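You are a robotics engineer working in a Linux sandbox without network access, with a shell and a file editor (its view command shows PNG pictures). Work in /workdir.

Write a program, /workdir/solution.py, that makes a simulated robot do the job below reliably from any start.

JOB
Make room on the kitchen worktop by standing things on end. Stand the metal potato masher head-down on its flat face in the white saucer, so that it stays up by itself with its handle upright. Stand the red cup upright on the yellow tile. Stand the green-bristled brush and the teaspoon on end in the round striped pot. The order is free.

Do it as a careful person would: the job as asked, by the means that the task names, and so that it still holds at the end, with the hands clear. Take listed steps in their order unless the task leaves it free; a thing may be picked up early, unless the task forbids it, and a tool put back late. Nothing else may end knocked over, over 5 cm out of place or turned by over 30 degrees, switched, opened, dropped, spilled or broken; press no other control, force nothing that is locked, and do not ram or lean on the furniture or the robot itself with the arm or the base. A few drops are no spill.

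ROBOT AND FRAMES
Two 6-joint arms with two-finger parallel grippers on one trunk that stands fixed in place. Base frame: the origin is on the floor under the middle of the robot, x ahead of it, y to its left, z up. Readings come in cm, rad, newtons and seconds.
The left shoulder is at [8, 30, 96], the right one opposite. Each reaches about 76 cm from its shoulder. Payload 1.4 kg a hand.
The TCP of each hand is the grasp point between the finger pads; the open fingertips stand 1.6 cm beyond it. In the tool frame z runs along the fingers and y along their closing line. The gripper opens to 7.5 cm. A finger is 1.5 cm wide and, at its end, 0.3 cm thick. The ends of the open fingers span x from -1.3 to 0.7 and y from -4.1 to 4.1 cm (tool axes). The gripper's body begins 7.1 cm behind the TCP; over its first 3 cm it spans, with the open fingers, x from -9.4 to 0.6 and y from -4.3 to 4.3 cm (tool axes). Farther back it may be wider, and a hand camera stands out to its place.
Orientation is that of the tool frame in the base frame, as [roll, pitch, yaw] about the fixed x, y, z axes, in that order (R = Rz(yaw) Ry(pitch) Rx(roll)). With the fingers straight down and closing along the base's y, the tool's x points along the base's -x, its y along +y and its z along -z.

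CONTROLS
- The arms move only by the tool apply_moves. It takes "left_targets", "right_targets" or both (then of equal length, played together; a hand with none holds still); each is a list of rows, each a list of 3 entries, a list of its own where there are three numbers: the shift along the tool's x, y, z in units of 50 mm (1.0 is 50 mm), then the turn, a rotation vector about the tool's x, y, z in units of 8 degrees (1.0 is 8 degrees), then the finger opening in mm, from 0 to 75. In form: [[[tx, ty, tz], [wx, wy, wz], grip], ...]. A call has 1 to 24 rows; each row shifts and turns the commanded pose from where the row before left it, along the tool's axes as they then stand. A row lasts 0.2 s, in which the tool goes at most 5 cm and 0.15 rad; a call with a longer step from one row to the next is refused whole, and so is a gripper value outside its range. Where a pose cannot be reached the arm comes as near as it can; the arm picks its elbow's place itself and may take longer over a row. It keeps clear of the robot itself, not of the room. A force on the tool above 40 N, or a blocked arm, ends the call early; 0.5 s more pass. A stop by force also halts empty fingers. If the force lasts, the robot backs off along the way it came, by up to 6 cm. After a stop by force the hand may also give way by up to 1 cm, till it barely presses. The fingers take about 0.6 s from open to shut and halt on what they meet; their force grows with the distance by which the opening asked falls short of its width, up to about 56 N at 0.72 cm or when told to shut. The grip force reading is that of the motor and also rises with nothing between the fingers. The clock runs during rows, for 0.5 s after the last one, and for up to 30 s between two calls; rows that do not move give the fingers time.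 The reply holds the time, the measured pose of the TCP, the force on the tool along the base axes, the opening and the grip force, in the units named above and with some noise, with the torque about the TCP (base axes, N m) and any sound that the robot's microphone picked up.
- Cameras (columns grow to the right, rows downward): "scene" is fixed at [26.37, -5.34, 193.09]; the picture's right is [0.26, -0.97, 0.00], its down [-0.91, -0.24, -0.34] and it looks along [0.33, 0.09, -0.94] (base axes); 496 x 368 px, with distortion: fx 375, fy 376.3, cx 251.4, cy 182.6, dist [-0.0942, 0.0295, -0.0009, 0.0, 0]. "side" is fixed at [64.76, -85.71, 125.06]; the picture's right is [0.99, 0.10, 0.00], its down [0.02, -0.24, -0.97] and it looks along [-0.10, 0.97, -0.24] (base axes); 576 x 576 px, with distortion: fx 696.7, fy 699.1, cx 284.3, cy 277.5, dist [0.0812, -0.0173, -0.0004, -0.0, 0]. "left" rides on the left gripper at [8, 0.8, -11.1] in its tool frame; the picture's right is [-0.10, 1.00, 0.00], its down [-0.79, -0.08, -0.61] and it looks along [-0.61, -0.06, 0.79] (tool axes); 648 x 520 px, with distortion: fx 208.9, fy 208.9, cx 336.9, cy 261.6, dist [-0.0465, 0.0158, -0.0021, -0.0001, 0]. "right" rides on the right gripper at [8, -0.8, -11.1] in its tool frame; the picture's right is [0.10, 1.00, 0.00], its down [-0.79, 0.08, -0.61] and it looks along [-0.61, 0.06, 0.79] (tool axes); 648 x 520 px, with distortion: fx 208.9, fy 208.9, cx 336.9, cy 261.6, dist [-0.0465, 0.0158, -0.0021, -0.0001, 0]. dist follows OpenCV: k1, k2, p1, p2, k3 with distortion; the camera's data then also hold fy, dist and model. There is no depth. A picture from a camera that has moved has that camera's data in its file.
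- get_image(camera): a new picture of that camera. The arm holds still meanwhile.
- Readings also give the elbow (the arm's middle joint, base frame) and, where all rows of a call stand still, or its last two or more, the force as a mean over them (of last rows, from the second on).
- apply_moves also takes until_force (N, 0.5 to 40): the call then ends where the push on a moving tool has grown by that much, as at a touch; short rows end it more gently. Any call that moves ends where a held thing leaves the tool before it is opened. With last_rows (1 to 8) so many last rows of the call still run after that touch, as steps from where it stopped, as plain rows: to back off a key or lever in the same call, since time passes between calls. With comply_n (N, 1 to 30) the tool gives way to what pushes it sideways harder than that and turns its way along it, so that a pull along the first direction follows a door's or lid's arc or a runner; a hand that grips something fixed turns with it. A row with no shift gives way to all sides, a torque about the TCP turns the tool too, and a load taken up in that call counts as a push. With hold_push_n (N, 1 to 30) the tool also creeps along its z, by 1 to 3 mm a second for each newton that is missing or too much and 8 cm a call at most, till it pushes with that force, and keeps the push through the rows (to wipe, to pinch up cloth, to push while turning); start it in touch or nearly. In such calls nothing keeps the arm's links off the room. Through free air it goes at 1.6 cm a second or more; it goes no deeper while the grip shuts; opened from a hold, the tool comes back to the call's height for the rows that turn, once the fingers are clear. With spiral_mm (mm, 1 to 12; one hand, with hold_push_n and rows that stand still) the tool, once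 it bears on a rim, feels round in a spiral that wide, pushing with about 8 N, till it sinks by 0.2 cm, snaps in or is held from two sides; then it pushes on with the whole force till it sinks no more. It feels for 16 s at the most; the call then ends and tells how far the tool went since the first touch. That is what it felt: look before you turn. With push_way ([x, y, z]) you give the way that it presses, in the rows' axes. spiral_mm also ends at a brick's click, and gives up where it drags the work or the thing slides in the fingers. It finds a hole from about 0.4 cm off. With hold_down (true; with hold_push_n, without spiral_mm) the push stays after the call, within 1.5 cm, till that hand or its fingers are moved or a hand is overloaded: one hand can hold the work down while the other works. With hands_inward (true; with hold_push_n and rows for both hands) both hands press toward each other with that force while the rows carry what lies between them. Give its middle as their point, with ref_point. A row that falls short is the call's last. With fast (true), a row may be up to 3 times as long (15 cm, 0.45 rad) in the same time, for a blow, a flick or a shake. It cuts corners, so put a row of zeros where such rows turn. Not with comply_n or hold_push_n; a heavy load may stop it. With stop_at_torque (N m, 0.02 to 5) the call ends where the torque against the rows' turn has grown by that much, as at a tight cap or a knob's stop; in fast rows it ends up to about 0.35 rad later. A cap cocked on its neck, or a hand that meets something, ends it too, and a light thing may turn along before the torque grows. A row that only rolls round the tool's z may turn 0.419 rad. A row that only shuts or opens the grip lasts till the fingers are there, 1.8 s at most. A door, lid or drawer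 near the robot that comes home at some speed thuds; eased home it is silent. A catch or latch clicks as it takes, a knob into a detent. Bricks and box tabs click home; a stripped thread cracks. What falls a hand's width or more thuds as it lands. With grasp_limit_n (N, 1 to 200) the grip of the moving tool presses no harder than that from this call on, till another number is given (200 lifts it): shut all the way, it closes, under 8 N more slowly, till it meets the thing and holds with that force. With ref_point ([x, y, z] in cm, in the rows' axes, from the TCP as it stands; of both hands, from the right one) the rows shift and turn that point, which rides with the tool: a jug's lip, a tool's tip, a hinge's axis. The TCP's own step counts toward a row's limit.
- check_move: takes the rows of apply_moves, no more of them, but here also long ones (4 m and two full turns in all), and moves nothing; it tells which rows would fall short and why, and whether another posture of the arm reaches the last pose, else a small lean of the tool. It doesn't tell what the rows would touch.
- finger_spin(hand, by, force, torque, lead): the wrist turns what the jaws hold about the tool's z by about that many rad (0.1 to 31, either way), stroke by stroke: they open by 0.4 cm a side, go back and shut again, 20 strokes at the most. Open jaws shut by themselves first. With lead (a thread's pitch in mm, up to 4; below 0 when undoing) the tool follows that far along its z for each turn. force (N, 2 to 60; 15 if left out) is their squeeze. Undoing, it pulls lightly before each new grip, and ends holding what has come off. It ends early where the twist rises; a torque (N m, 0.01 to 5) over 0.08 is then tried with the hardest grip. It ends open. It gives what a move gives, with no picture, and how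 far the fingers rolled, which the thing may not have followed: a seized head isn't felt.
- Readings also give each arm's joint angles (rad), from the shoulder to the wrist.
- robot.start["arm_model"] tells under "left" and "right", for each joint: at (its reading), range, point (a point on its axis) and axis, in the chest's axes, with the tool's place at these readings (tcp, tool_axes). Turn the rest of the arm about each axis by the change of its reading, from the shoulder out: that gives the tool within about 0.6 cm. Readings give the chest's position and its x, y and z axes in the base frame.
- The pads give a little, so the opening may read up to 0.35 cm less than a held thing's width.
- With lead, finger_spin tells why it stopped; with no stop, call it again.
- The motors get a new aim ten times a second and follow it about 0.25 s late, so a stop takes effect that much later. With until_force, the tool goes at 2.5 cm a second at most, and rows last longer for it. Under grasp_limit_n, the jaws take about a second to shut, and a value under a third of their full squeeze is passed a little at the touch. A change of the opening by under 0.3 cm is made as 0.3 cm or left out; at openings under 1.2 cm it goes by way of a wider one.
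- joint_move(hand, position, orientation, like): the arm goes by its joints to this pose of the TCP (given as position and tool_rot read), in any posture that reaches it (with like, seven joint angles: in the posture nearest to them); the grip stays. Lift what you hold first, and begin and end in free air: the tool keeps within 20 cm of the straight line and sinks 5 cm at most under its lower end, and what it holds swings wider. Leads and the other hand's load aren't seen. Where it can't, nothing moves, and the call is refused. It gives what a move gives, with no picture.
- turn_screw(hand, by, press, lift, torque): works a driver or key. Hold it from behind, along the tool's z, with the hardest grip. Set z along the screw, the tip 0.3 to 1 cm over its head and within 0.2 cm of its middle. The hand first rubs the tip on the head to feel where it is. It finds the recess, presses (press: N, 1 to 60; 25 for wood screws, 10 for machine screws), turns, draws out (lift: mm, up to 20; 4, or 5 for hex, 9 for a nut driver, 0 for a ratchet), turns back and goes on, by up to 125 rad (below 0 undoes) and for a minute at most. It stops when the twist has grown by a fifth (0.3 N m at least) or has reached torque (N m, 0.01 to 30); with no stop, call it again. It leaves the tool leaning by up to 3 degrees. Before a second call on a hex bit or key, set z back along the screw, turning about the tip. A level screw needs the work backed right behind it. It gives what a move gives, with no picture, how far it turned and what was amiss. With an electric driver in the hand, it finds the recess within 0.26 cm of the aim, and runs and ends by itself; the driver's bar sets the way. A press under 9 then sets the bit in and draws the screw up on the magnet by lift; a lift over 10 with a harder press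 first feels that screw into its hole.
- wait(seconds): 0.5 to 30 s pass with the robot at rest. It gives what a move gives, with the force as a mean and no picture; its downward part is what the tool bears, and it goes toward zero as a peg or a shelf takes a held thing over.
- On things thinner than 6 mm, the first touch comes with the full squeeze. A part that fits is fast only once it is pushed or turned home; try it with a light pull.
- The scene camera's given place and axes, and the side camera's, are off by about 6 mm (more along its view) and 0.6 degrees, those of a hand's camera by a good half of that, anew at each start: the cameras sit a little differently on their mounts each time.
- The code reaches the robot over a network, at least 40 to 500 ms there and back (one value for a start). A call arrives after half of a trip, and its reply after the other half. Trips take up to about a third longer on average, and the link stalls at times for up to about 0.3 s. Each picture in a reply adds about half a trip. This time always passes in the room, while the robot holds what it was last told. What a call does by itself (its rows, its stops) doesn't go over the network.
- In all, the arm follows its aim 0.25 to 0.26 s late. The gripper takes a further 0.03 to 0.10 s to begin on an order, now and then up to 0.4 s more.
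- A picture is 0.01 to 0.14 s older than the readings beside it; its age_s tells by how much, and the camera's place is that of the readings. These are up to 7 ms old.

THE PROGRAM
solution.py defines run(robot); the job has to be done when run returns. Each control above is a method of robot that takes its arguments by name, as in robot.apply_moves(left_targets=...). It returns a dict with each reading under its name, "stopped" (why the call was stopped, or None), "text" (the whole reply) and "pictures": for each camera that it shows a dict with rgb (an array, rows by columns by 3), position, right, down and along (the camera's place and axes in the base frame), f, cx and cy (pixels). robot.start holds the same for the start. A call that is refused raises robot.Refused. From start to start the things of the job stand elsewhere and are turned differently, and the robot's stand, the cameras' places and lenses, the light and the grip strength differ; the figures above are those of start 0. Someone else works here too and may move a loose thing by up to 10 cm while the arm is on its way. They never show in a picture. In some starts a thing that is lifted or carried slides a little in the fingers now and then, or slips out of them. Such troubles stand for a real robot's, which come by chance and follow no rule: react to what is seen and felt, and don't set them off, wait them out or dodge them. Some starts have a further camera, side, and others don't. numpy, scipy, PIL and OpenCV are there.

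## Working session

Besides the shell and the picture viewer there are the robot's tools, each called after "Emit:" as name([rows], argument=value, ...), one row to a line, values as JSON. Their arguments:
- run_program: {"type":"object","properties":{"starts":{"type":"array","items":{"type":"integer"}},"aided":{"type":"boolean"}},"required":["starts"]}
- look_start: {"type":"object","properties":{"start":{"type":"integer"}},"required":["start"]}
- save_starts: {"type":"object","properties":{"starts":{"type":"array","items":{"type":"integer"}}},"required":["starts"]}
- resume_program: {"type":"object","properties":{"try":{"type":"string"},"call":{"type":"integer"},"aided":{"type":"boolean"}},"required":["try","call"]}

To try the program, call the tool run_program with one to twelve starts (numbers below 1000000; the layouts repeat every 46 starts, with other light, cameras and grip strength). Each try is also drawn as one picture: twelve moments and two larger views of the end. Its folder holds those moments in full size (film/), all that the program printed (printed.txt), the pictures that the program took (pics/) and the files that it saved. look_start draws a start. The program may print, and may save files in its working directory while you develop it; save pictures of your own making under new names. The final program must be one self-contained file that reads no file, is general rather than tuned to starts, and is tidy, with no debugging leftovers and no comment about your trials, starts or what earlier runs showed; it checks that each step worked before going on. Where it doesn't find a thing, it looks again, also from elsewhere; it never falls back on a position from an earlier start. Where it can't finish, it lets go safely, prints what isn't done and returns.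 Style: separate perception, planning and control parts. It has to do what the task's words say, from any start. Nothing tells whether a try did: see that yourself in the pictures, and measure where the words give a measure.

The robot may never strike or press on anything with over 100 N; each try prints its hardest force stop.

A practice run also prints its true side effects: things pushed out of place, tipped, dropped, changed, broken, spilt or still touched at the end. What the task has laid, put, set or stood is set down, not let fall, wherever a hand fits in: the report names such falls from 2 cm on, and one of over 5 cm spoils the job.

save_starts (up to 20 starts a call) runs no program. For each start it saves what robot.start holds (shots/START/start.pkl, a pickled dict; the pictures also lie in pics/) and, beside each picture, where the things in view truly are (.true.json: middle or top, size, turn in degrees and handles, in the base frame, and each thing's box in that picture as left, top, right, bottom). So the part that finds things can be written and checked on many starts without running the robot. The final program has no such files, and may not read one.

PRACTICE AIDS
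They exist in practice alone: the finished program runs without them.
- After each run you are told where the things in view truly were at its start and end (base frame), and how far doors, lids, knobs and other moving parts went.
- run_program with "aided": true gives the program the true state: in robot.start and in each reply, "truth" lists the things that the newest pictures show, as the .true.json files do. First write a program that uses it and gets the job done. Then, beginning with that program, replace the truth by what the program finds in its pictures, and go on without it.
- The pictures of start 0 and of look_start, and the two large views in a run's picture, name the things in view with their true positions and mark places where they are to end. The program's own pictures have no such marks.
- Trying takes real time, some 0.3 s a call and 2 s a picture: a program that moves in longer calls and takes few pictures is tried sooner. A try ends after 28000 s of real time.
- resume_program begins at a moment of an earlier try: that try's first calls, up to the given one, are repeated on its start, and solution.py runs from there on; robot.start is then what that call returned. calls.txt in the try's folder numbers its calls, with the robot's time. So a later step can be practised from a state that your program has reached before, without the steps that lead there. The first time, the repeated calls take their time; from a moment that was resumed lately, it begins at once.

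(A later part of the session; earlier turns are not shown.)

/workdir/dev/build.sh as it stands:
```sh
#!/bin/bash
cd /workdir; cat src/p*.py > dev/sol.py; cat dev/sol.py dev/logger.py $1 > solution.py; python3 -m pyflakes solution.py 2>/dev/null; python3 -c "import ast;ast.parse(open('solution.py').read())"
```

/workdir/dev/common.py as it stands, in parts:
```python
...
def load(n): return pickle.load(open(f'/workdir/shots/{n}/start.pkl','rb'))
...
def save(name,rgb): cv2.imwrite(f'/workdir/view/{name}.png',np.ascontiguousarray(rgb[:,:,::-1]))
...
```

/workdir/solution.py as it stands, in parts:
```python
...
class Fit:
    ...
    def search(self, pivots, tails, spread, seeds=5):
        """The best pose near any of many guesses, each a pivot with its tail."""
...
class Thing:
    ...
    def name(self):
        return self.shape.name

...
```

View /workdir/runs/027_start2043/film.png

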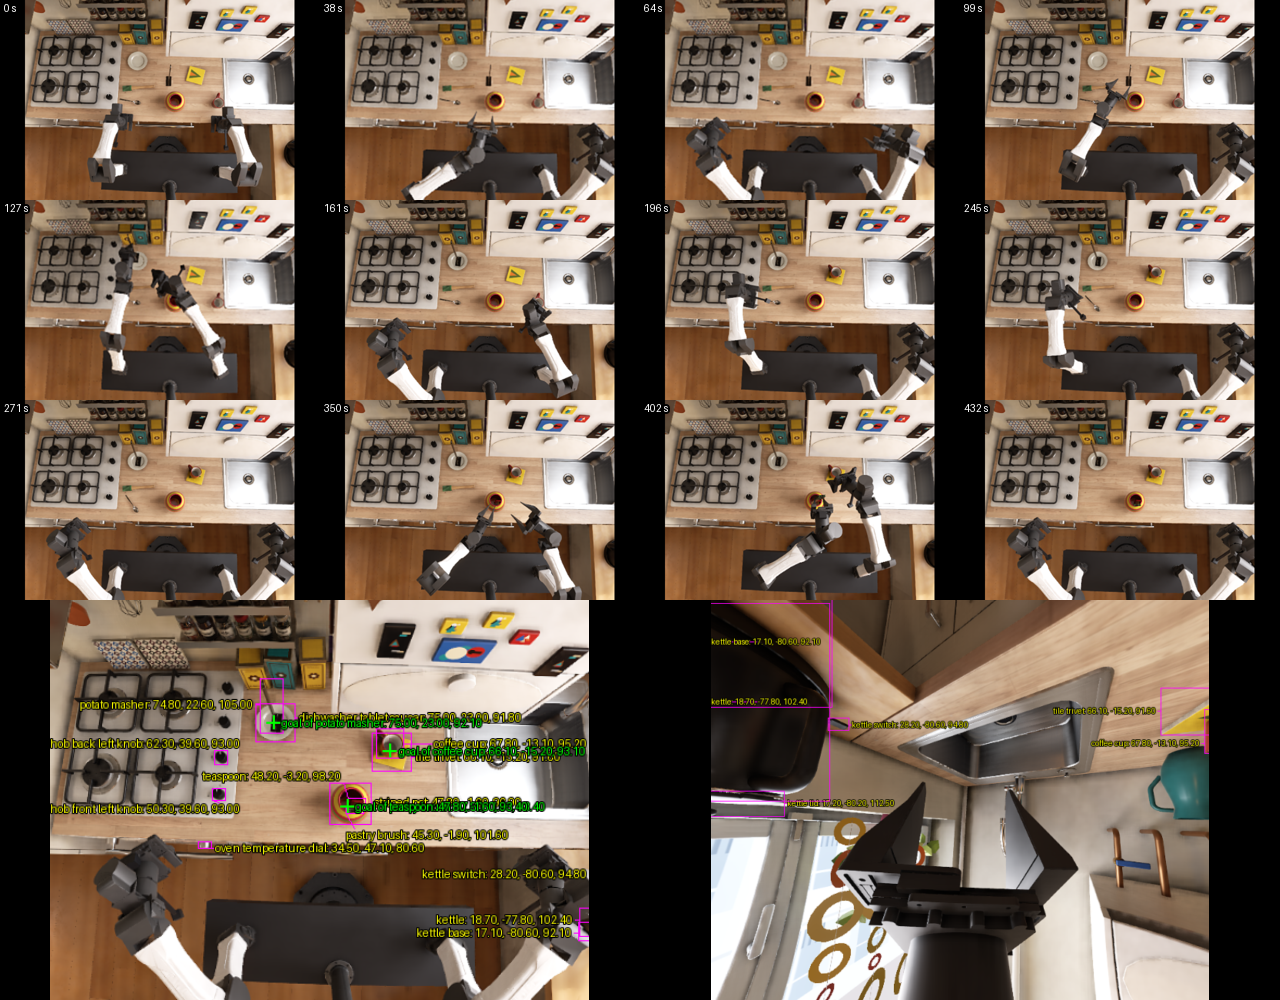

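```bash
cd /workdir/runs/027_start2043 && ls . film pics | head -120; grep -n -i "stop" calls.txt | head; wc -l calls.txt
```

```text
.:
calls.txt
film
film.png
pics
printed.txt
solution.py

film:
00_0s.png
01_38s.png
02_64s.png
03_99s.png
04_127s.png
05_161s.png
06_196s.png
07_245s.png
08_271s.png
09_350s.png
10_402s.png
11_432s.png

pics:
000_left.json
000_left.png
000_right.json
000_right.png
000_scene.json
000_scene.png
000_side.json
000_side.png
006_scene.json
006_scene.png
007_left.json
007_left.png
009_left.json
009_left.png
013_left.json
013_left.png
019_left.json
019_left.png
021_left.json
021_left.png
029_left.json
029_left.png
034_right.json
034_right.png
036_right.json
036_right.png
043_right.json
043_right.png
048_right.json
048_right.png
051_right.json
051_right.png
056_right.json
056_right.png
061_left.json
061_left.png
062_scene.json
062_scene.png
064_left.json
064_left.png
077_right.json
077_right.png
080_right.json
080_right.png
081_left.json
081_left.png
082_scene.json
082_scene.png
085_right.json
085_right.png
086_left.json
086_left.png
091_left.json
091_left.png
092_right.json
092_right.png
096_left.json
096_left.png
097_right.json
097_right.png
098_scene.json
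098_scene.png
106_right.json
106_right.png
107_scene.json
107_scene.png
109_right.json
109_right.png
116_right.json
116_right.png
117_scene.json
117_scene.png
122_right.json
122_right.png
123_left.json
123_left.png
124_scene.json
124_scene.png
128_left.json
128_left.png
129_scene.json
129_scene.png
132_left.json
132_left.png
143_left.json
143_left.png
144_scene.json
144_scene.png
146_scene.json
146_scene.png
148_left.json
148_left.png
149_scene.json
149_scene.png
151_left.json
151_left.png
161_left.json
245 calls.txt
```

```bash
cd /workdir/runs/027_start2043 && sed -n 125,215p calls.txt | cut -c1-220; ls pics | grep png | tr '\n' ' '; cat printed.txt
```

```text
125 225.6 s get_image
126 226.1 s get_image
127 228.5 s apply_moves
128 228.7 s get_image
129 230.7 s apply_moves
130 232.0 s apply_moves
131 233.8 s apply_moves
132 235.7 s apply_moves
133 237.0 s apply_moves
134 240.3 s apply_moves
135 242.2 s apply_moves
136 244.5 s apply_moves
137 244.8 s get_image
138 245.3 s get_image
139 248.3 s apply_moves
140 248.6 s get_image
141 252.6 s apply_moves
142 254.7 s apply_moves
143 254.9 s get_image
144 255.5 s get_image
145 258.1 s apply_moves
146 258.3 s get_image
147 260.4 s apply_moves
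148 261.7 s apply_moves
149 263.3 s apply_moves
150 265.2 s apply_moves
151 267.5 s apply_moves
152 270.4 s apply_moves
153 270.6 s get_image
154 274.0 s apply_moves
155 274.2 s get_image
156 277.9 s apply_moves
157 282.4 s apply_moves
158 284.0 s apply_moves
159 284.2 s get_image
160 284.7 s get_image
161 287.0 s apply_moves
162 288.4 s apply_moves
163 288.6 s get_image
164 290.7 s apply_moves
165 292.0 s apply_moves
166 293.4 s apply_moves
167 295.6 s apply_moves
168 297.3 s apply_moves
169 298.8 s apply_moves
170 300.9 s apply_moves
171 304.4 s apply_moves
172 305.9 s apply_moves
173 307.8 s apply_moves
174 309.7 s apply_moves
175 311.6 s apply_moves
176 313.9 s apply_moves
177 316.0 s apply_moves
178 319.0 s apply_moves
179 320.7 s apply_moves
180 325.0 s apply_moves
181 326.9 s apply_moves
182 327.1 s get_image
183 329.5 s apply_moves
184 329.7 s get_image
185 330.1 s get_image
186 330.6 s get_image
187 332.8 s apply_moves
188 334.1 s apply_moves
189 336.6 s apply_moves
190 337.9 s apply_moves
191 338.1 s get_image
192 338.5 s get_image
193 340.4 s apply_moves
194 343.1 s apply_moves
195 344.4 s apply_moves
196 346.3 s apply_moves
197 348.7 s apply_moves
198 348.9 s get_image
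199 349.4 s get_image
200 349.7 s get_image
201 354.9 s apply_moves
202 356.6 s apply_moves
203 361.6 s apply_moves
204 361.8 s get_image
205 362.3 s get_image
206 364.7 s apply_moves
207 366.3 s apply_moves
208 366.5 s get_image
209 368.6 s apply_moves
210 369.9 s apply_moves
211 371.3 s apply_moves
212 374.2 s apply_moves
213 375.9 s apply_moves
214 377.3 s apply_moves
215 380.2 s apply_moves
000_left.png 000_right.png 000_scene.png 000_side.png 006_scene.png 007_left.png 009_left.png 013_left.png 019_left.png 021_left.png 029_left.png 034_right.png 036_right.png 043_right.png 048_right.png 051_right.png 056_right.png 061_left.png 062_scene.png 064_left.png 077_right.png 080_right.png 081_left.png 082_scene.png 085_right.png 086_left.png 091_left.png 092_right.png 096_left.png 097_right.png 098_scene.png 106_right.png 107_scene.png 109_right.png 116_right.png 117_scene.png 122_right.png 123_left.png 124_scene.png 128_left.png 129_scene.png 132_left.png 143_left.png 144_scene.png 146_scene.png 148_left.png 149_scene.png 151_left.png 161_left.png 162_scene.png 164_scene.png 167_left.png 168_scene.png 170_left.png 178_scene.png 180_left.png 184_left.png 185_scene.png 188_left.png 209_right.png 211_right.png 212_left.png 213_scene.png 218_right.png 219_left.png 226_left.png 227_right.png 228_scene.png 232_left.png 233_scene.png 236_left.png 252_right.png 254_right.png 255_left.png 256_scene.png 259_right.png 260_left.png 266_left.png 267_right.png 268_scene.png 274_scene.png Setback: the left arm was stopped: stopped in row 7 (left hand): the held thing left the tool; the commanded pose is now the measured one.
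Setback: the left arm was stopped: stopped in row 7 (left hand): the held thing left the tool; the commanded pose is now the measured one.
Setback: the left arm was stopped: stopped in row 4 (left hand): the force on the tool passed its limit at 40 N (the readings are from after the stop); the commanded pose is now the measured one.
All four things stand in their places.
```

```bash
cd /workdir && cp solution.py dev/final_027.py && bash dev/build.sh && cat dev/short.sh && tail -3 solution.py
```

```text
#!/bin/bash
python3 lg.py "$@" | sed -E 's/ d [-0-9. ]+\| was/ was/; s/teaspoon/sp/g; s/ \| slid [-0-9. ]+(y-?[0-9]+)?//; s/ \| kept [-0-9. ]+(y-?[0-9]+)?//; s/stopped in row/row/; s/ +$//' | cut -c1-150
    try: j.run()
    except _Cap: print('CAP')
    finally: print('cpu',round(_tm.process_time()),'MB',_rs.getrusage(0).ru_maxrss//1024,'wall',round(_tm.time()-_T0))
```

Emit:
run_program(starts=[2043,2001], aided=true)

```text
start 2043: the program ran to its end; ended at 372 s after 211 calls; force stops 0; side effects: none; picture: runs/028_start2043/film.png
truly, at the start (base frame, cm): potato masher middle [62.0, 2.2, 104.5], turned 0.0 degrees; dishwasher tablet saucer middle [75.0, 23.0, 91.8], turned -90.0 degrees; coffee cup middle [49.6, -28.3, 94.0], turned -10.0 degrees; tile trivet middle [66.1, -15.2, 91.6], turned 165.0 degrees; pastry brush middle [57.2, 21.5, 91.6], turned 96.0 degrees; striped pot middle [47.8, -1.6, 96.9], turned -90.0 degrees; teaspoon middle [48.2, 26.4, 91.7], turned -100.0 degrees; dishwasher start button middle [38.0, -20.1, 77.1], slid to -0.0 (shut 0.0, open 0.2); oven temperature dial middle [34.5, 47.1, 80.6], turned to 0.0 degrees (shut 0.0, open 260.0); dishwasher power button middle [38.0, 13.9, 77.1], slid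 to -0.0 (shut 0.0, open 0.2); hob front left knob middle [50.3, 39.6, 93.0], turned to 0.0 degrees (shut 0.0, open 160.0); dishwasher program dial middle [37.1, 7.9, 77.7], turned to 0.0 degrees (shut 0.0, open 240.0); hob back left knob middle [62.3, 39.6, 93.0], turned to 0.0 degrees (shut 0.0, open 160.0)
truly, at the end (base frame, cm): potato masher middle [75.0, 22.5, 105.0], turned -4.0 degrees; dishwasher tablet saucer middle [75.0, 23.0, 91.8], turned -90.0 degrees; coffee cup middle [68.1, -13.1, 95.2], turned 39.0 degrees; tile trivet middle [66.1, -15.2, 91.6], turned 165.0 degrees; pastry brush middle [45.3, -1.7, 101.6], turned -176.0 degrees; striped pot middle [47.8, -1.6, 96.9], turned -90.0 degrees; teaspoon middle [48.4, -3.5, 98.3], turned 97.0 degrees; hob front left knob middle [50.3, 39.6, 93.0], turned to 0.0 degrees (shut 0.0, open 160.0); oven temperature dial middle [34.5, 47.1, 80.6], turned to 0.0 degrees (shut 0.0, open 260.0); kettle lid middle [17.2, -80.2, 112.5], turned to -0.0 degrees (shut 0.0, open 82.0); kettle middle [18.7, -77.8, 102.4], turned 60.0 degrees; kettle switch middle [28.2, -80.6, 94.8], turned to 0.0 degrees (shut 0.0, open 14.0); hob back left knob middle [62.3, 39.6, 93.0], turned to 0.0 degrees (shut 0.0, open 160.0); kettle base middle [17.1, -80.6, 92.1], turned 60.0 degrees
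truly, parts that move: dishwasher start button slides from 0 (shut) to 2 (open) mm: -0 at the start, -0 to -0 on the way, -0 at the end; oven temperature dial turns from 0 (shut) to 260 (open) degrees: 0 at the start, 0 to 0 on the way, 0 at the end; dishwasher power button slides from 0 (shut) to 2 (open) mm: -0 at the start, -0 to -0 on the way, -0 at the end; hob front left knob turns from 0 (shut) to 160 (open) degrees: 0 at the start, 0 to 0 on the way, 0 at the end; dishwasher program dial turns from 0 (shut) to 240 (open) degrees: 0 at the start, 0 to 0 on the way, 0 at the end; hob back left knob turns from 0 (shut) to 160 (open) degrees: 0 at the start, 0 to 0 on the way, 0 at the end; kettle lid turns from 0 (shut) to 82 (open) degrees: -0 at the start, -0 to -0 on the way, -0 at the end; kettle switch turns from 0 (shut) to 14 (open) degrees: 0 at the start, 0 to 0 on the way, 0 at the end
Setback: the left arm was stopped: stopped in row 5 (left hand): the held thing left the tool; the commanded pose is now the measured one.
All four things stand in their places.
cpu 23 MB 286 wall 578

start 2001: the program ran to its end; ended at 367 s after 217 calls; force stops 0; side effects: none; picture: runs/028_start2001/film.png
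truly, at the start (base frame, cm): potato masher middle [62.0, 2.2, 104.5], turned 0.0 degrees; dishwasher tablet saucer middle [75.0, 23.0, 91.8], turned -90.0 degrees; coffee cup middle [44.8, -23.8, 94.0], turned -80.0 degrees; tile trivet middle [64.2, -16.5, 91.6], turned -28.0 degrees; pastry brush middle [61.3, 16.7, 91.6], turned -100.0 degrees; striped pot middle [47.8, -1.6, 96.9], turned -90.0 degrees; teaspoon middle [38.8, 14.2, 91.7], turned 86.0 degrees; dishwasher start button middle [38.0, -20.1, 77.1], slid to -0.0 (shut 0.0, open 0.2); oven temperature dial middle [34.5, 47.1, 80.6], turned to 0.0 degrees (shut 0.0, open 260.0); dishwasher power button middle [38.0, 13.9, 77.1], slid to -0.0 (shut 0.0, open 0.2); hob front left knob middle [50.3, 39.6, 93.0], turned to 0.0 degrees (shut 0.0, open 160.0); dishwasher program dial middle [37.1, 7.9, 77.7], turned to 0.0 degrees (shut 0.0, open 240.0); hob back left knob middle [62.3, 39.6, 93.0], turned to 0.0 degrees (shut 0.0, open 160.0); hob back right knob middle [74.3, 39.6, 93.0], turned to 0.0 degrees (shut 0.0, open 160.0)
truly, at the end (base frame, cm): potato masher middle [74.8, 22.8, 105.0], turned -4.0 degrees; dishwasher tablet saucer middle [75.0, 23.0, 91.8], turned -90.0 degrees; coffee cup middle [63.7, -18.3, 95.2], turned -111.0 degrees; tile trivet middle [64.2, -16.5, 91.6], turned -28.0 degrees; pastry brush middle [49.3, -2.5, 101.3], turned 167.0 degrees; striped pot middle [47.6, -1.5, 96.9], turned -90.0 degrees; teaspoon middle [45.9, -1.7, 97.9], turned 97.0 degrees; hob front left knob middle [50.3, 39.6, 93.0], turned to 0.0 degrees (shut 0.0, open 160.0); oven temperature dial middle [34.5, 47.1, 80.6], turned to 0.0 degrees (shut 0.0, open 260.0); kettle lid middle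 [17.2, -80.2, 112.5], turned to -0.0 degrees (shut 0.0, open 82.0); kettle middle [18.7, -77.8, 102.4], turned 60.0 degrees; kettle switch middle [28.2, -80.6, 94.8], turned to 0.0 degrees (shut 0.0, open 14.0); hob back left knob middle [62.3, 39.6, 93.0], turned to 0.0 degrees (shut 0.0, open 160.0); kettle base middle [17.1, -80.6, 92.1], turned 60.0 degrees
truly, parts that move: dishwasher start button slides from 0 (shut) to 2 (open) mm: -0 at the start, -0 to -0 on the way, -0 at the end; oven temperature dial turns from 0 (shut) to 260 (open) degrees: 0 at the start, 0 to 0 on the way, 0 at the end; dishwasher power button slides from 0 (shut) to 2 (open) mm: -0 at the start, -0 to -0 on the way, -0 at the end; hob front left knob turns from 0 (shut) to 160 (open) degrees: 0 at the start, 0 to 0 on the way, 0 at the end; dishwasher program dial turns from 0 (shut) to 240 (open) degrees: 0 at the start, 0 to 0 on the way, 0 at the end; hob back left knob turns from 0 (shut) to 160 (open) degrees: 0 at the start, 0 to 0 on the way, 0 at the end; hob back right knob turns from 0 (shut) to 160 (open) degrees: 0 at the start, 0 to 0 on the way, 0 at the end; kettle lid turns from 0 (shut) to 82 (open) degrees: -0 at the start, -0 to -0 on the way, -0 at the end
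Setback: the left arm was stopped: stopped in row 4 (left hand): the held thing left the tool; the commanded pose is now the measured one.
All four things stand in their places.
cpu 23 MB 269 wall 585
```

```bash
cd /workdir && cp dev/final_027.py solution.py && tail -3 solution.py && cd runs/027_start2043 && python3 - <<'EOF'
from PIL import Image, ImageDraw
import json
names=['128_left','132_left','143_left','148_left','151_left','161_left','167_left','170_left','180_left','184_left','188_left','185_scene']
W,H=432,347
im=Image.new('RGB',(W*4,H*3))
for i,n in enumerate(names):
    p=Image.open(f'pics/{n}.png').convert('RGB').resize((W,H))
    ImageDraw.Draw(p).text((4,4),n,fill=(255,255,0))
    im.paste(p,(i%4*W,i//4*H))
im.save('/workdir/view/a.png')
print(json.load(open('pics/170_left.json')))
EOF
cat calls.txt | sed -n 100,126p
```

```text
def run(robot):
    Job(robot).run()
{'position': [42.45, 21.49, 103.91], 'right': [-0.6652, 0.7458, -0.0346], 'down': [0.447, 0.435, 0.7816], 'along': [0.598, 0.5045, -0.6228], 'f': 208.9, 'cx': 336.9, 'cy': 261.6, 'fy': 208.9, 'dist': [-0.0465, 0.0158, -0.0021, -0.0001, 0], 'model': 'radial', 'age_s': 0.048}
100 186.1 s get_image
101 186.4 s get_image
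102 186.8 s get_image
103 189.5 s apply_moves
104 192.6 s apply_moves
105 195.6 s apply_moves
106 195.8 s get_image
107 196.3 s get_image
108 198.7 s apply_moves
109 200.1 s apply_moves
110 200.3 s get_image
111 202.4 s apply_moves
112 203.7 s apply_moves
113 205.8 s apply_moves
114 207.7 s apply_moves
115 209.0 s apply_moves
116 211.9 s apply_moves
117 213.9 s apply_moves
118 215.8 s apply_moves
119 218.1 s apply_moves
120 218.4 s get_image
121 218.9 s get_image
122 221.8 s apply_moves
123 222.0 s get_image
124 225.4 s apply_moves
125 225.6 s get_image
126 226.1 s get_image
```

View /workdir/view/a.png

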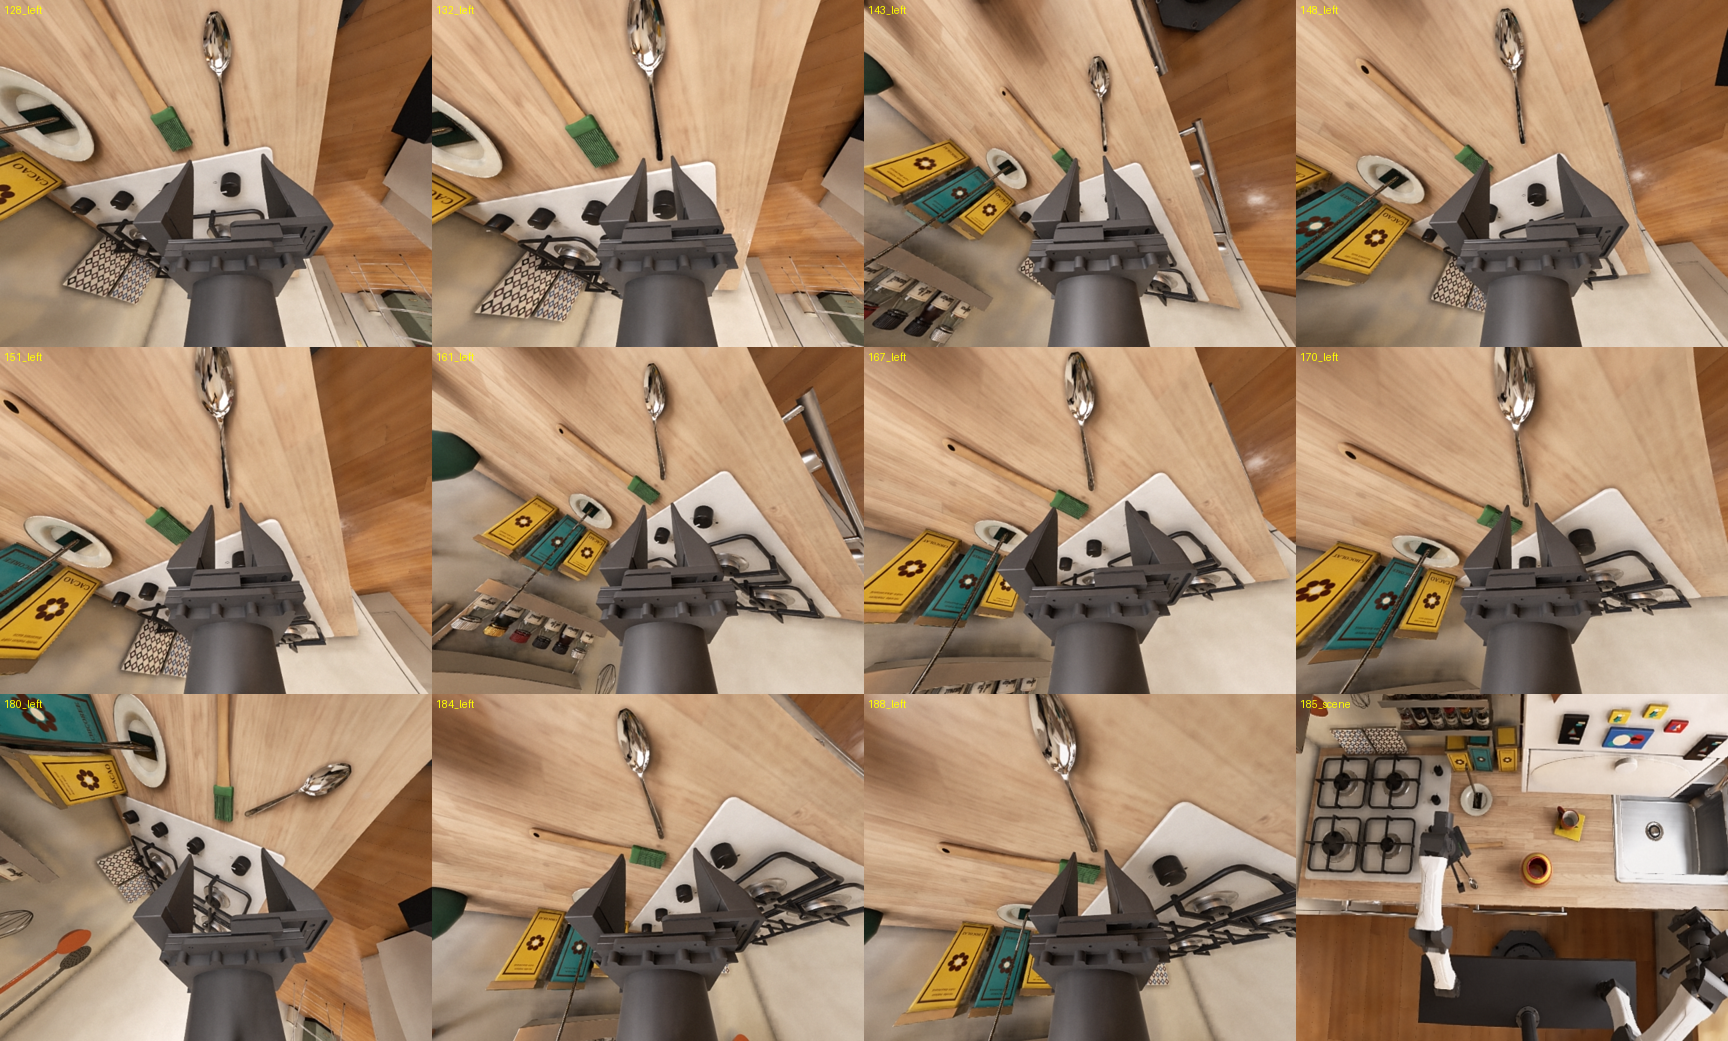

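```bash
cd /workdir && python3 - <<'EOF'
import ast, collections, re, builtins, symtable
s=open('solution.py').read(); t=ast.parse(s)
loads=collections.Counter()
for n in ast.walk(t):
    if isinstance(n,ast.Name) and isinstance(n.ctx,ast.Load): loads[n.id]+=1
    if isinstance(n,ast.Attribute) and isinstance(n.ctx,ast.Load): loads[n.attr]+=1
# unused defs, imports, attributes, constants
for n in ast.walk(t):
    if isinstance(n,(ast.FunctionDef,ast.ClassDef)) and not loads[n.name] and not n.name.startswith('__'): print('unused def',n.name)
    if isinstance(n,(ast.Import,ast.ImportFrom)):
        for a in n.names:
            if not loads[(a.asname or a.name)]: print('unused import',a.name)
    if isinstance(n,ast.Attribute) and isinstance(n.ctx,ast.Store) and not loads[n.attr]: print('unused attr',n.attr,n.lineno)
    if isinstance(n,ast.Name) and isinstance(n.ctx,ast.Store) and not loads[n.id] and n.id!='_': print('unused name',n.id,n.lineno)
# locals and args unused within a function
for f in ast.walk(t):
    if isinstance(f,ast.FunctionDef):
        L={n.id for n in ast.walk(f) if isinstance(n,ast.Name) and isinstance(n.ctx,ast.Load)}
        S={n.id for n in ast.walk(f) if isinstance(n,ast.Name) and isinstance(n.ctx,ast.Store)}|{a.arg for a in f.args.args}
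        for x in S-L-{'_','self','cls'}: print('unused local',f.name,x)
# undefined globals
top=symtable.symtable(s,'s','exec'); G={x.get_name() for x in top.get_symbols() if x.is_assigned() or x.is_imported() or x.is_namespace()}
def walk(tb):
    for x in tb.get_symbols():
        if x.is_global() and x.get_name() not in G and not hasattr(builtins,x.get_name()): print('undefined',tb.get_name(),x.get_name())
    for c in tb.get_children(): walk(c)
walk(top)
for n in ast.walk(t):
    if isinstance(n,(ast.FunctionDef,ast.ClassDef,ast.Module)):
        d=ast.get_docstring(n)
        if d and re.search(r'\b(trial|tries|starts|earlier|practice|run [0-9]|debug|truth|aided)\b',d): print('doc?',getattr(n,'name','mod'),d[:200])
EOF
grep -n "print(" solution.py; sed -n 1367,1852p solution.py
```

```text
unused local placements thing
doc? unfold Raise a hand from where it starts, in front of the worktop, and take it to its rest.
2334:            print(f"Setback: {setback}.")
2350:        print("Not done: " + ", ".join(undone) if undone else "All four things stand in their places.")
# Planning: free space, routes and viewpoints
# ======================================================================

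class Space:
    """Where one arm can go, as things stand."""

    FAR = 1e3
    # Boxes around the fixed kitchen, from the hob's front knob: the worktop, the hob, its
    # knobs and grates, what stands along the wall, the boiler, the tap and the side counter.
    KITCHEN = np.array([((-14.7, -FAR, -FAR), (FAR, FAR, 0)), ((-7.3, -5.3, -FAR), (FAR, FAR, 0.8)),
                        ((-1.8, -1.8, -FAR), (FAR, 1.8, 3.6)), ((-5, 7, -FAR), (FAR, FAR, 6)),
                        ((30, -FAR, -FAR), (FAR, FAR, FAR)), ((8, -FAR, 40), (FAR, FAR, FAR)),
                        ((16, -FAR, -FAR), (FAR, -86, FAR)), ((-FAR, -FAR, -FAR), (FAR, -101, FAR))])
    TRUNK = np.array([((-FAR, -FAR, -FAR), (12, FAR, 99))])
    UNSEEN = np.array([((28, -FAR, -FAR), (FAR, FAR, 104)), ((48, -FAR, -FAR), (FAR, FAR, FAR)),
                       ((-FAR, -FAR, -FAR), (FAR, -62, FAR))])
    PADDING = np.where(np.arange(len(Body.RADII)) < len(Body.RADII) + Body.FINGERS.start, 0.8, 0)
    BRUSH_IN_POT = np.array([((-8, -8, 9), (8, 8, 22))])
    MARGIN, STEP, HIGH_UP = 3.0, 1.5, 30.0
    # The gap and the shelter that a route is to keep, and how much that gap is to widen with each
    # step away from a tight end. They go from the best down to what will do.
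    MARGINS = ((MARGIN, 8, 0.3), (MARGIN, 8, 0.05), (MARGIN, 5, 0.05), (MARGIN, -FAR, 0.05),
               (MARGIN / 2.5, -FAR, 0.05))

    def __init__(self, eyes, hand, other_balls=None):
        world = eyes.world
        self.eyes, self.hand, self.arm = eyes, hand, eyes.calibration.arms[hand]
        self.things = [thing for thing in world.standing() if not thing.stowed]
        self.load = next((thing for thing in world.loose if thing.hand == hand), None)
        self.other = eyes.balls(opposite(hand)) if other_balls is None else other_balls
        self.other_radii = np.resize(Body.RADII, len(self.other))
        boxes = [self.TRUNK]
        if world.hob.pose is not None:
            boxes.append(self.KITCHEN + origin(world.hob.pose))
        if any(thing.pose is None for thing in (world.hob, world.masher, world.pot)):
            boxes.append(self.UNSEEN)
        if world.brush.stowed:
            boxes.append(self.BRUSH_IN_POT + origin(world.pot.pose))
        self.boxes = np.concatenate(boxes)
        self.random = np.random.default_rng(0)

    def room(self, points, ignore=()):
        """Distance from points to the nearest obstacle, the other arm included."""
        flat = points.reshape(-1, 3).astype(np.float32)
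        axes = np.ascontiguousarray(flat.T)
        gaps = np.full(len(flat), self.FAR, np.float32)
        for low, high in self.boxes[..., None].astype(np.float32):
            gaps = np.minimum(gaps, np.maximum(low - axes, axes - high).max(0))

        def near(cloud, reach):
            low, high = np.float32([cloud.min(0) - reach, cloud.max(0) + reach])[..., None]
            return np.flatnonzero(((axes > low) & (axes < high)).all(0))

        for thing in self.things:
            if thing not in ignore:
                some = near(thing.points(), 9)
                local = apply(inverse(thing.pose).astype(np.float32), flat[some])
                gaps[some] = np.minimum(gaps[some], thing.shape.distance(local))
        close = near(self.other, 14)
        for some in (close[run] for run in batches(len(close), 4000)):
            to_balls = cdist(flat[some], self.other) - self.other_radii
            gaps[some] = np.minimum(gaps[some], to_balls.min(1) - 2)
        return gaps.reshape(points.shape[:-1])

    def clearance(self, q, opening, ignore=()):
        """Least gap around the arm."""
        gaps = self.room(Body.centres(self.arm.links(q), opening), ignore) - Body.RADII - self.PADDING
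        return np.where(self.arm.leeway(q) > -0.03, gaps.min(-1), -self.FAR)

    def _margins(self, q, opening):
        """For each posture, the least gap around arm and load, and the load's shelter.

        That is its distance from where a slip would lose it: over the edge, or high up.
        """
        gaps, shelter = self.clearance(q, opening), np.full(len(q), self.FAR)
        if self.load:
            points = apply(self.arm.tool(q) @ self.load.grasp, self.load.shape.hull)
            gaps = np.minimum(gaps, self.room(points).min(1))
            shelter = np.minimum(points[..., 0].mean(1) - self.eyes.world.bare()[0, 0],
                                 WORKTOP + self.HIGH_UP - points[..., 2].min(1))
        return np.c_[gaps, shelter]

    def _free(self, start, goal, opening, least):
        """Whether a straight path in joint space keeps margins, which may narrow toward its ends."""
        path = subdivide(start, goal, lambda q: Body.centres(self.arm.links(q), opening), self.STEP)
        margins = self._margins(path, opening)
        growth = np.outer(np.arange(len(path)), (least[2], 0)) - (0.3, 1.0)
        wanted = np.minimum(margins[0] + growth, margins[-1] + growth[::-1])
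        return np.all(margins >= np.minimum(wanted, least[:2]))

    def _escapes(self, q):
        """Postures with the tool raised, or drawn back toward the shoulder."""
        tool = self.arm.tool(q)
        inward = unit((self.arm.base - origin(tool)) * (1, 1, 0))
        back, up = grid((0, 6, 13), (0, 4, 9, 16))
        tools = shift(back[1:, None] * inward + up[1:, None] * UP) @ tool
        return self.arm.within_limits(self.arm.joints(tools), self.arm.ELBOW_IN_TRANSIT)

    def _stops(self, start, goal, opening):
        """Free postures scattered around the straight path, the nearest first."""
        shares, scales = self.random.uniform((0, 0.05), (1, 0.8), (1500, 2)).T[..., None]
        stops = start + shares * (goal - start) + scales * self.random.normal(size=(1500, 6))
        stops = stops[(self.arm.leeway(stops) > 0.05) & (stops[:, 2] > self.arm.ELBOW_IN_TRANSIT)]
        stops = stops[self._margins(stops, opening)[:, 0] > self.MARGIN]
        weights = np.array([2, 2, 1.5, 1, 1, 0.5])
        stops = stops[np.argsort(cdist(stops * weights, np.array([start, goal]) * weights).sum(1))]
        escapes = np.stack([self._escapes(start), self._escapes(goal)], 1).reshape(-1, 6)
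        escapes = escapes[self._margins(escapes, opening)[:, 0] > self.MARGIN / 2]
        return np.concatenate([stops[:6], escapes, stops[6:40], stops[40::6]])

    def route(self, start, goal, opening):
        """Corners of a short free path in joint space, or None.

        Stops that can be reached from either end are collected until two of them can be joined.
        """
        if self._free(start, goal, opening, self.MARGINS[0]):
            return [goal]
        stops = self._stops(start, goal, opening)
        shelter = self._margins(np.array([start, goal, *stops]), opening)[:, 1]
        for least in self.MARGINS:
            trees = [[start]], [[goal]]
            for stop in stops[shelter[2:] >= min(*shelter[:2], least[1])]:
                links = [next((branch for branch in tree[:6]
                               if self._free(branch[-1], stop, opening, least)), None)
                         for tree in trees]
                if links[0] and links[1]:
                    return links[0][1:] + [stop] + links[1][::-1]
                for tree, link in zip(trees, links):
                    if link:
                        tree.insert(1, link + [stop])
        return None

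    def viewpoints(self, points, direction, screens, unlike=()):
        """Postures whose camera sees the points, best first.

        Good ones are close, lie in the direction from the points and differ from those in unlike.
        """
        q, tools = self.eyes.postures[self.hand]
        cameras = tools @ self.eyes.calibration.mount(self.hand)
        lens = self.eyes.lenses[self.hand]
        clear = cv2.erode(np.float32(~lens.hidden), np.ones((25, 25)), borderValue=0)
        shown = sample(clear, lens.pixels(apply(inverse(cameras), points))) > 0.5
        q, cameras, shown = (a[shown.mean(1) > 0.6] for a in (q, cameras, shown))
        eye = origin(cameras)[:, None]
        for some in batches(len(q), 500):
            rays = unit(points - eye[some])
            own = Body.centres(self.arm.links(q[some]), 7.5)[:, Body.LINKS]
            shown[some] &= ~overlaps(rays, own - eye[some], Body.RADII[Body.LINKS] + 0.5)
            shown[some] &= ~overlaps(rays, self.other - eye[some], self.other_radii + 0.3)
        for centre, radius in screens:
            shown &= in_sight(points - eye, (centre - eye), radius)
        toward = eye[:, 0] - points.mean(0)
        cost = np.maximum(np.linalg.norm(toward, axis=1), 20) * (2 - unit(toward) @ unit(direction))
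        cost += 250 * (1 - shown.mean(1)) + 2 * np.abs(q - self.eyes.motion.joints[self.hand]).max(1)
        for earlier in unlike:
            cost += 40 * np.exp(-np.sum((q - earlier) ** 2, 1) / 1.5)
        q = q[np.argsort(cost)[:1500]]
        return q[self.clearance(q, 7.5) > self.MARGIN]


# ======================================================================
# Planning: grasps and placements
# ======================================================================

APPROACH, LIFT, RETREAT = 7.0, 3.0, 6.0


@dataclass
class Hold:
    """Ways to grip a thing, with the width that the fingers must pass and a cost.

    tools are the tool's poses in the thing's frame before the fingers shut, seated after.
    Holds of one kind end up seated alike.
    """
    tools: np.ndarray
    seated: np.ndarray
    width: np.ndarray
    cost: np.ndarray
    kind: np.ndarray

    def __getitem__(self, index):
        return Hold(*(values[index] for values in vars(self).values()))

    def cheapest(self):
        """The cheapest possible hold of each kind."""
        order = ranked(self.cost)
        return self[order[np.sort(np.unique(self.kind[order], return_index=True)[1])]]


def ranked(cost):
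    """The numbers of the finite costs, lowest first."""
    return np.argsort(cost)[:np.isfinite(cost).sum()]


def strain(arm, q, least=0.012):
    """A cost that grows toward the joints' ends, and is infinite below the least leeway."""
    leeway = arm.leeway(q)
    return np.where(leeway > least, 1.5 * np.clip(1 - leeway / 0.3, 0, 1) ** 2, np.inf)


def crowding(gap, least, at_a_pinch=0.0):
    """A cost that grows as a gap narrows. Below the least it is high, a little further infinite."""
    cost = 2 * np.maximum(1 - (gap - least) / 1.2, 0) ** 2 + 6 * (gap < least)
    return np.where(gap >= least - at_a_pinch, cost, np.inf)


def withdrawn(tools, rise=0.0):
    """Where the open hand goes to get clear: back along its fingers, or partly upward."""
    return shift(rise * UP) @ tools @ shift(0, 0, rise - RETREAT)


def spread_for(width):
    """The opening with which the fingers pass over a width."""
    return np.minimum(width + 2.0, 7.5)


def pinches(thing, places, closings, slants, depth=0.0):
    """Holds at places (x, y, z, width, cost), from all round each closing direction.

    closings turn the closing line from the thing's y about its z. slants (a level swing and a dip
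    in degrees, and a cost) set that line askew, which the fingers straighten out as they shut.
    The place comes to lie depth beyond the TCP, or as much more as the worktop demands.
    """
    places, slants = np.array(places, float), np.array(slants) * (DEG, DEG, 1)
    p, closing, angle, s = grid(range(len(places)), np.array(closings) * DEG,
                                np.arange(0, 360, 5) * DEG, range(len(slants)))
    swing, dip, slant_cost = slants[s].T
    width = np.ceil(4 * (places[p, 3] + 1.5 * np.abs(np.sin(swing))) / np.cos(swing)) / 4
    aimed = turn("z", closing) @ turn("y", angle)
    up = thing.pose[2, :3]
    turns = swing[:, None] * up, dip[:, None] * np.cross(aimed[:, :3, 1], up)
    tools = (screw(np.c_[places[p, :3], turns[0]]) @ screw(np.c_[0 * turns[1], turns[1]])) @ aimed
    height, down, aslant = (thing.pose @ tools)[:, 2, [3, 2, 1]].T * np.c_[[1, -1, 1]]
    tip_z, tip_radius = Body.FINGER[0, 1:]
    missing = WORKTOP + tip_radius + np.abs(aslant) * (width + 1) / 2 - height
    depths = np.maximum(depth, tip_z + missing / np.maximum(down, 0.1))
    back = shift(0, 0, -depths)
    hold = Hold(tools @ back, shift(places[p, :3]) @ aimed @ back, width,
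                places[p, 4] + slant_cost, np.arange(len(p)) // len(slants))
    return hold[(depths < 1.5) & (down > -0.1)]


def holds(world, thing):
    """All ways to grip a thing as it lies or stands now."""
    if thing is world.cup:
        return pinches(thing, [(0, 0, 3.8, 6.2, 0), (0, 0, 4.5, 6.2, 0.2), (0, 0, 5.1, 6.4, 0.8)],
                       range(0, 360, 15), [(0, 0, 0)], 0.2)
    slants = [(swing, dip, (swing / 18) ** 2 + (dip / 4.5) ** 2)
              for swing in range(-40, 41, 10) for dip in (-8, -4, 0, 4, 8)]
    if thing is world.masher:
        places = [(0, 0, z, 1.6, abs(z - 16) / 10) for z in np.arange(11, 23, 1.5)]
        if thing.pose[2, 2] > 0.7:
            return pinches(thing, places, (0, 180), [(a, 0, (a / 25) ** 2) for a in range(-30, 31, 6)])
        return pinches(thing, places, (90, 270) if abs(thing.pose[2, 1]) > 0.7 else (0, 180), slants)
    if thing is world.brush:
        places = [(x, 0, 0.55, 1.9, 0) for x in (-7, -5, -4, -3, -1, 1)]
        places += [(2.2, 0, 0.55, 2.3, 0), (3.6, 0, 0.55, 3.4, 0.3), (5.2, 0, 0.55, 3.4, 0.5)]
        hold = pinches(thing, places, (0, 180), slants)
        # Slanted fingers would jam on the shoulder between handle and head.
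        return hold[(hold.width < 3.3) | (np.abs(hold.tools[:, 0, 1]) < 0.2)]
    places = [(-5.5, 0, 0.18, 0.7, 0.8), (-4.7, 0, 0.27, 0.7, 0.3), (-4, 0, 0.35, 0.7, 0),
              (-3.2, 0, 0.5, 0.7, 0), (-2.4, 0, 0.63, 0.7, 0), (0, 0, 1.0, 0.45, 0.5)]
    return pinches(thing, places, (0, 180), slants)


def pick_costs(space, thing, poses, hold):
    """What it costs an arm to approach, grip and lift a thing at poses, one for each hold."""
    tools = poses @ hold.tools
    stops = [tools @ shift(0, 0, -back) for back in (0, 2.5, APPROACH)] + [shift(LIFT * UP) @ tools]
    q = space.arm.joints(np.stack(stops, 1))
    cost = strain(space.arm, q).max(1)
    for width in np.unique(hold.width[np.isfinite(cost)]):
        some = np.flatnonzero((hold.width == width) & np.isfinite(cost))
        opening = spread_for(width)
        into_thing = hold.tools[some] @ inverse(tools[some])
        balls = apply(into_thing[:, None], Body.centres(space.arm.links(q[some, :2]), opening))
        to_thing = thing.shape.distance(balls) - Body.RADII - space.PADDING
        # Judged a little higher too, since the fingertips may touch the worktop.
        raised = space.arm.joints(shift(0.9 * UP) @ tools[some])
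        cost[some] += crowding(space.clearance(raised, opening, ignore=[thing]), 0.3, 0.3)
        cost[some] += crowding(space.clearance(q[some, 0], opening, ignore=[thing]), -0.6) / 10
        cost[some] += crowding(space.clearance(q[some, 2], 7.5, ignore=[thing]), 1.0, 0.6) / 2
        cost[some] += crowding(to_thing.min((1, 2)), 0.1) / 2
        swung = apply(tools[some] @ inverse(hold.seated[some]), thing.shape.hull[:12])
        swung[..., 2] = np.maximum(swung[..., 2], WORKTOP + 2)
        cost[some] += crowding(space.room(swung, ignore=[thing]).min(1), -0.5)
    return cost


@dataclass
class Berth:
    """The spot on a base where a thing is to stand. It comes in from above, checked at some stops.

    At the end it is pressed down a little, and the hand may rise as it leaves. stances are its
    upright poses, with costs. Each of the variants is an offset and a lean along the hand's
    heading, a height to let go at, and a cost.
    """
    base: Thing
    spot: np.ndarray
    stops: tuple
    press: float
    stances: list
    variants: np.ndarray
    rise: float = 0.0

    @property
    def centre(self):
        return origin(self.base.pose) + self.spot

    def placements(self, thing, hold):
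        """Tool poses that set a thing down here: the holds' numbers, the poses and the costs."""
        numbers, tools, costs = [], [], []
        heading, variant = grid(np.arange(-100, 101, 8) * DEG, range(len(self.variants)))
        aside, lean, height, cost = self.variants[variant].T
        for stance, stance_cost in self.stances:
            points = apply(stance, thing.shape.hull)
            foot = points[points[:, 2] < points[:, 2].min() + 0.5]
            low, high = foot.min(0), foot.max(0)
            held = shift(-np.r_[(low + high)[:2] / 2, low[2]]) @ stance @ hold.seated
            forward = held[:, :3, 2] * (1, 1, 0) - 0.01 * held[:, :3, 0]
            facing_ahead = turn("z", -np.arctan2(forward[:, 1], forward[:, 0]))
            raised = height + np.abs(np.sin(lean)) * (high - low)[:2].min() / 2
            spots = shift(self.centre) @ turn("z", heading) @ shift(aside, 0, raised) @ turn("y", lean)
            fitting = np.flatnonzero(held[:, 2, 2] < 0.2)
            tools.append((spots @ (facing_ahead @ held)[fitting, None]).reshape(-1, 4, 4))
            numbers.append(np.repeat(fitting, len(spots)))
            costs.append(np.tile(cost + stance_cost, len(fitting)))
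        return np.concatenate(numbers), np.concatenate(tools), np.concatenate(costs)


def berth(world, thing):
    """Where the job wants a thing."""
    upright = [(np.eye(4), 0)]
    if thing is world.masher:
        return Berth(world.saucer, 0.3 * Y + world.SAUCER_FLOOR * UP, (6.0, 2.0), 0.6, upright,
                     np.array([(-0.15, 0, 0, 0)]))
    if thing is world.cup:
        aside, lean = grid((0, -0.8, -1.5, -2.1), np.arange(-12, 7, 3) * DEG)
        return Berth(world.tile, world.TILE_TOP * UP, (LIFT,), 1.3, upright,
                     np.c_[aside, lean, 0 * lean, aside ** 2 + 15 * np.abs(lean)], 4.0)
    # The spoon is to lean away from the hand, which leaves the near side to the brush.
    ends, best_aside, best_lean = ((0, 1), 0.7, 6 * DEG) if thing is world.spoon else ((1.5, 0), -0.7, 0)
    stances = [(turn("y", side * 90 * DEG), cost) for side, cost in zip((1, -1), ends)]
    aside, lean, height = grid((-0.7, 0, 0.7), np.array([-6, 0, 6]) * DEG, (0.2, 0.8, 1.4))
    cost = np.abs(aside - best_aside) + 5 * np.abs(lean - best_lean) + 1.5 * height
    return Berth(world.pot, world.POT_FLOOR * UP, (world.POT_RIM + 1.5, world.POT_RIM - 4), 0,
                 stances, np.c_[aside, lean, height, cost])


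@dataclass
class Layby:
    """Poses on the bare worktop, with costs, in which a thing may be laid down for a new grip."""
    poses: np.ndarray
    costs: np.ndarray
    base, centre, stops, press, rise = None, WORKTOP * UP, (LIFT,), 0.4, 0.0

    def placements(self, thing, hold):
        numbers, spots = grid(np.arange(len(hold.cost)), np.arange(len(self.poses)))
        return numbers, self.poses[spots] @ hold.seated[numbers], self.costs[spots]


def best_placements(space, thing, place, hold, near=None):
    """The holds with which an arm can set a thing down, cheapest first, and their tool poses.

    An arm that holds it already, in the posture near, makes do with narrower margins.
    """
    leeway, gap = (0.012, 0.3) if near is None else (-0.028, 0)
    found = []
    for some in batches(len(hold.cost), 30):
        numbers, tools, cost = place.placements(thing, hold[some])
        q = space.arm.joints(tools)
        cost = cost + hold.cost[some[numbers]] + 0.3 * np.abs(q[:, 4:]).sum(1)
        cost += strain(space.arm, q, leeway)
        if near is not None:
            cost += 2 * np.abs(q - near).max(1)
        fit = np.isfinite(cost)
        found.append((some[numbers[fit]], tools[fit], cost[fit]))
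    numbers, tools, cost = map(np.concatenate, zip(*found))
    opening = spread_for(hold.width.min(initial=7.5))

    def along(some, rises):
        """The cost of the way in and out for some placements."""
        path = shift(rises[:, None] * UP) @ tools[some, None]
        q = space.arm.joints(np.concatenate([path, withdrawn(tools[some, None], place.rise)], 1))
        points = apply(path @ inverse(hold.seated[numbers[some], None]), thing.shape.hull[:20])
        points[..., 2] = np.maximum(points[..., 2], place.centre[2] + 1.5)
        gaps = space.clearance(q, opening, ignore=[thing]).min(1)
        return (strain(space.arm, q, leeway).max(1) + crowding(gaps, gap, 0.6)
                + crowding(space.room(points, ignore=[thing]).min((1, 2)), gap - 0.1))

    total = np.full(len(cost), np.inf)
    hopeful = ranked(cost)
    lift = 0.9 * (place.base is None)
    for some in (hopeful[run] for run in batches(len(hopeful), 500)):
        if len(some) and cost[some[0]] < total.min() + 1.5:
            total[some] = cost[some] + along(some, np.array([lift]))
    some = ranked(total)[:700]
    total = cost[some] + along(some, np.linspace(lift, place.stops[0], int(place.stops[0] // 3) + 1))
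    order = ranked(total)
    order = order[np.sort(np.unique(numbers[some[order]], return_index=True)[1])]
    return replace(hold[numbers[some[order]]], cost=total[order]), tools[some[order]]


@dataclass
class Plan:
    """One hand takes a thing with a hold and sets it down at a place."""
    hand: str
    hold: Hold
    place: object


class Planner:
    """Chooses hand and hold for a thing. It may go by way of a layby, for a better grip."""

    DETOUR = 2.5

    def __init__(self, eyes, rests):
        self.eyes, self.world, self.rests = eyes, eyes.world, rests
        self.random = np.random.default_rng(0)

    def _spaces(self):
        """Each arm's free space while the other one rests."""
        arms = self.eyes.calibration.arms
        return [Space(self.eyes, hand, Body.centres(arms[other].links(self.rests[other]), 7.5))
                for hand, other in zip(HANDS, HANDS[::-1])]

    def _free_poses(self, thing, rest, count, room=2.5):
        """Poses on the bare worktop with room around a thing; tight ones cost more."""
        low, high = self.world.bare()
        places = self.random.uniform(low, high, (count, 2))
        poses = shift(*places.T, WORKTOP) @ turn("z", self.random.uniform(-np.pi, np.pi, count)) @ rest
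        points = apply(poses, thing.shape.hull)
        inside = np.minimum(points[..., :2] - low, high - points[..., :2]).min(1)
        gaps = [other.shape.distance(apply(inverse(other.pose), points)).min(1)
                for other in self.world.standing() if other is not thing]
        costs = crowding(np.min(gaps, 0), room - 1.3) + np.clip(1 - (inside[:, 0] - room) / 4, 0, 1)
        free = (inside.min(1) > room) & np.isfinite(costs)
        return poses[free], costs[free]

    def _layby(self, thing, hold, spaces):
        """The poses from which a thing can best be taken to its berth."""
        poses, risks = self._free_poses(thing, thing.nearest_rest(), 8000)
        costs = np.full(len(poses), np.inf)
        for space in spaces:
            good = best_placements(space, thing, berth(self.world, thing), hold.cheapest())[0][:25]
            for n, cost in enumerate(good.cost):
                picks = pick_costs(space, thing, poses, good[np.full(len(poses), n)])
                costs = np.minimum(costs, picks + cost + risks)
        best = ranked(costs)[:1000]
        return Layby(poses[best], costs[best] + self.DETOUR)

    def anywhere(self, thing):
        """A layby for a held thing that can't go where it should.

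        Failing its rests, a flat thing may be laid on its edge. As a last resort a thing is let
        go of as it hangs in the fingers, where it has room to topple.
        """
        ways = [(rest, 4 * n, 2.5) for n, rest in enumerate(thing.shape.rests)]
        if thing in (self.world.spoon, self.world.brush):
            ways += [(thing.grounded(turn("x", roll * DEG)), 6, 4) for roll in (-90, -45, 45, 90)]
        ways += [(thing.grounded(tool @ thing.grasp), 20, 7)
                 for tool in tool_pose(np.zeros(3), 0, np.arange(0, 91, 15) * DEG)]
        found = [self._free_poses(thing, rest, 2000, room) for rest, _, room in ways]
        return Layby(np.concatenate([poses for poses, _ in found]),
                     np.concatenate([cost + 2 * risks for (_, cost, _), (_, risks) in zip(ways, found)]))

    def plans(self, thing, may_detour):
        """Plans for a thing, cheapest first."""
        hold, spaces = holds(self.world, thing), self._spaces()
        for miss in thing.misses:
            hold.cost = hold.cost + 2 * np.exp(-offset(hold.tools, miss) / 3)
        picks = [replace(hold, cost=hold.cost + pick_costs(space, thing, thing.pose, hold)).cheapest()
                 for space in spaces]

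        def toward(place):
            found = [best_placements(space, thing, place, pick)[0] for space, pick in zip(spaces, picks)]
            return [Plan(hand, good[n], place) for hand, good in zip(HANDS, found)
                    for n in range(len(good.cost))]

        plans = toward(berth(self.world, thing))
        if not plans or may_detour and min(plan.hold.cost for plan in plans) > 2 * self.DETOUR:
            plans += toward(self._layby(thing, hold, spaces))
        return sorted(plans, key=lambda plan: plan.hold.cost)


# ======================================================================
```

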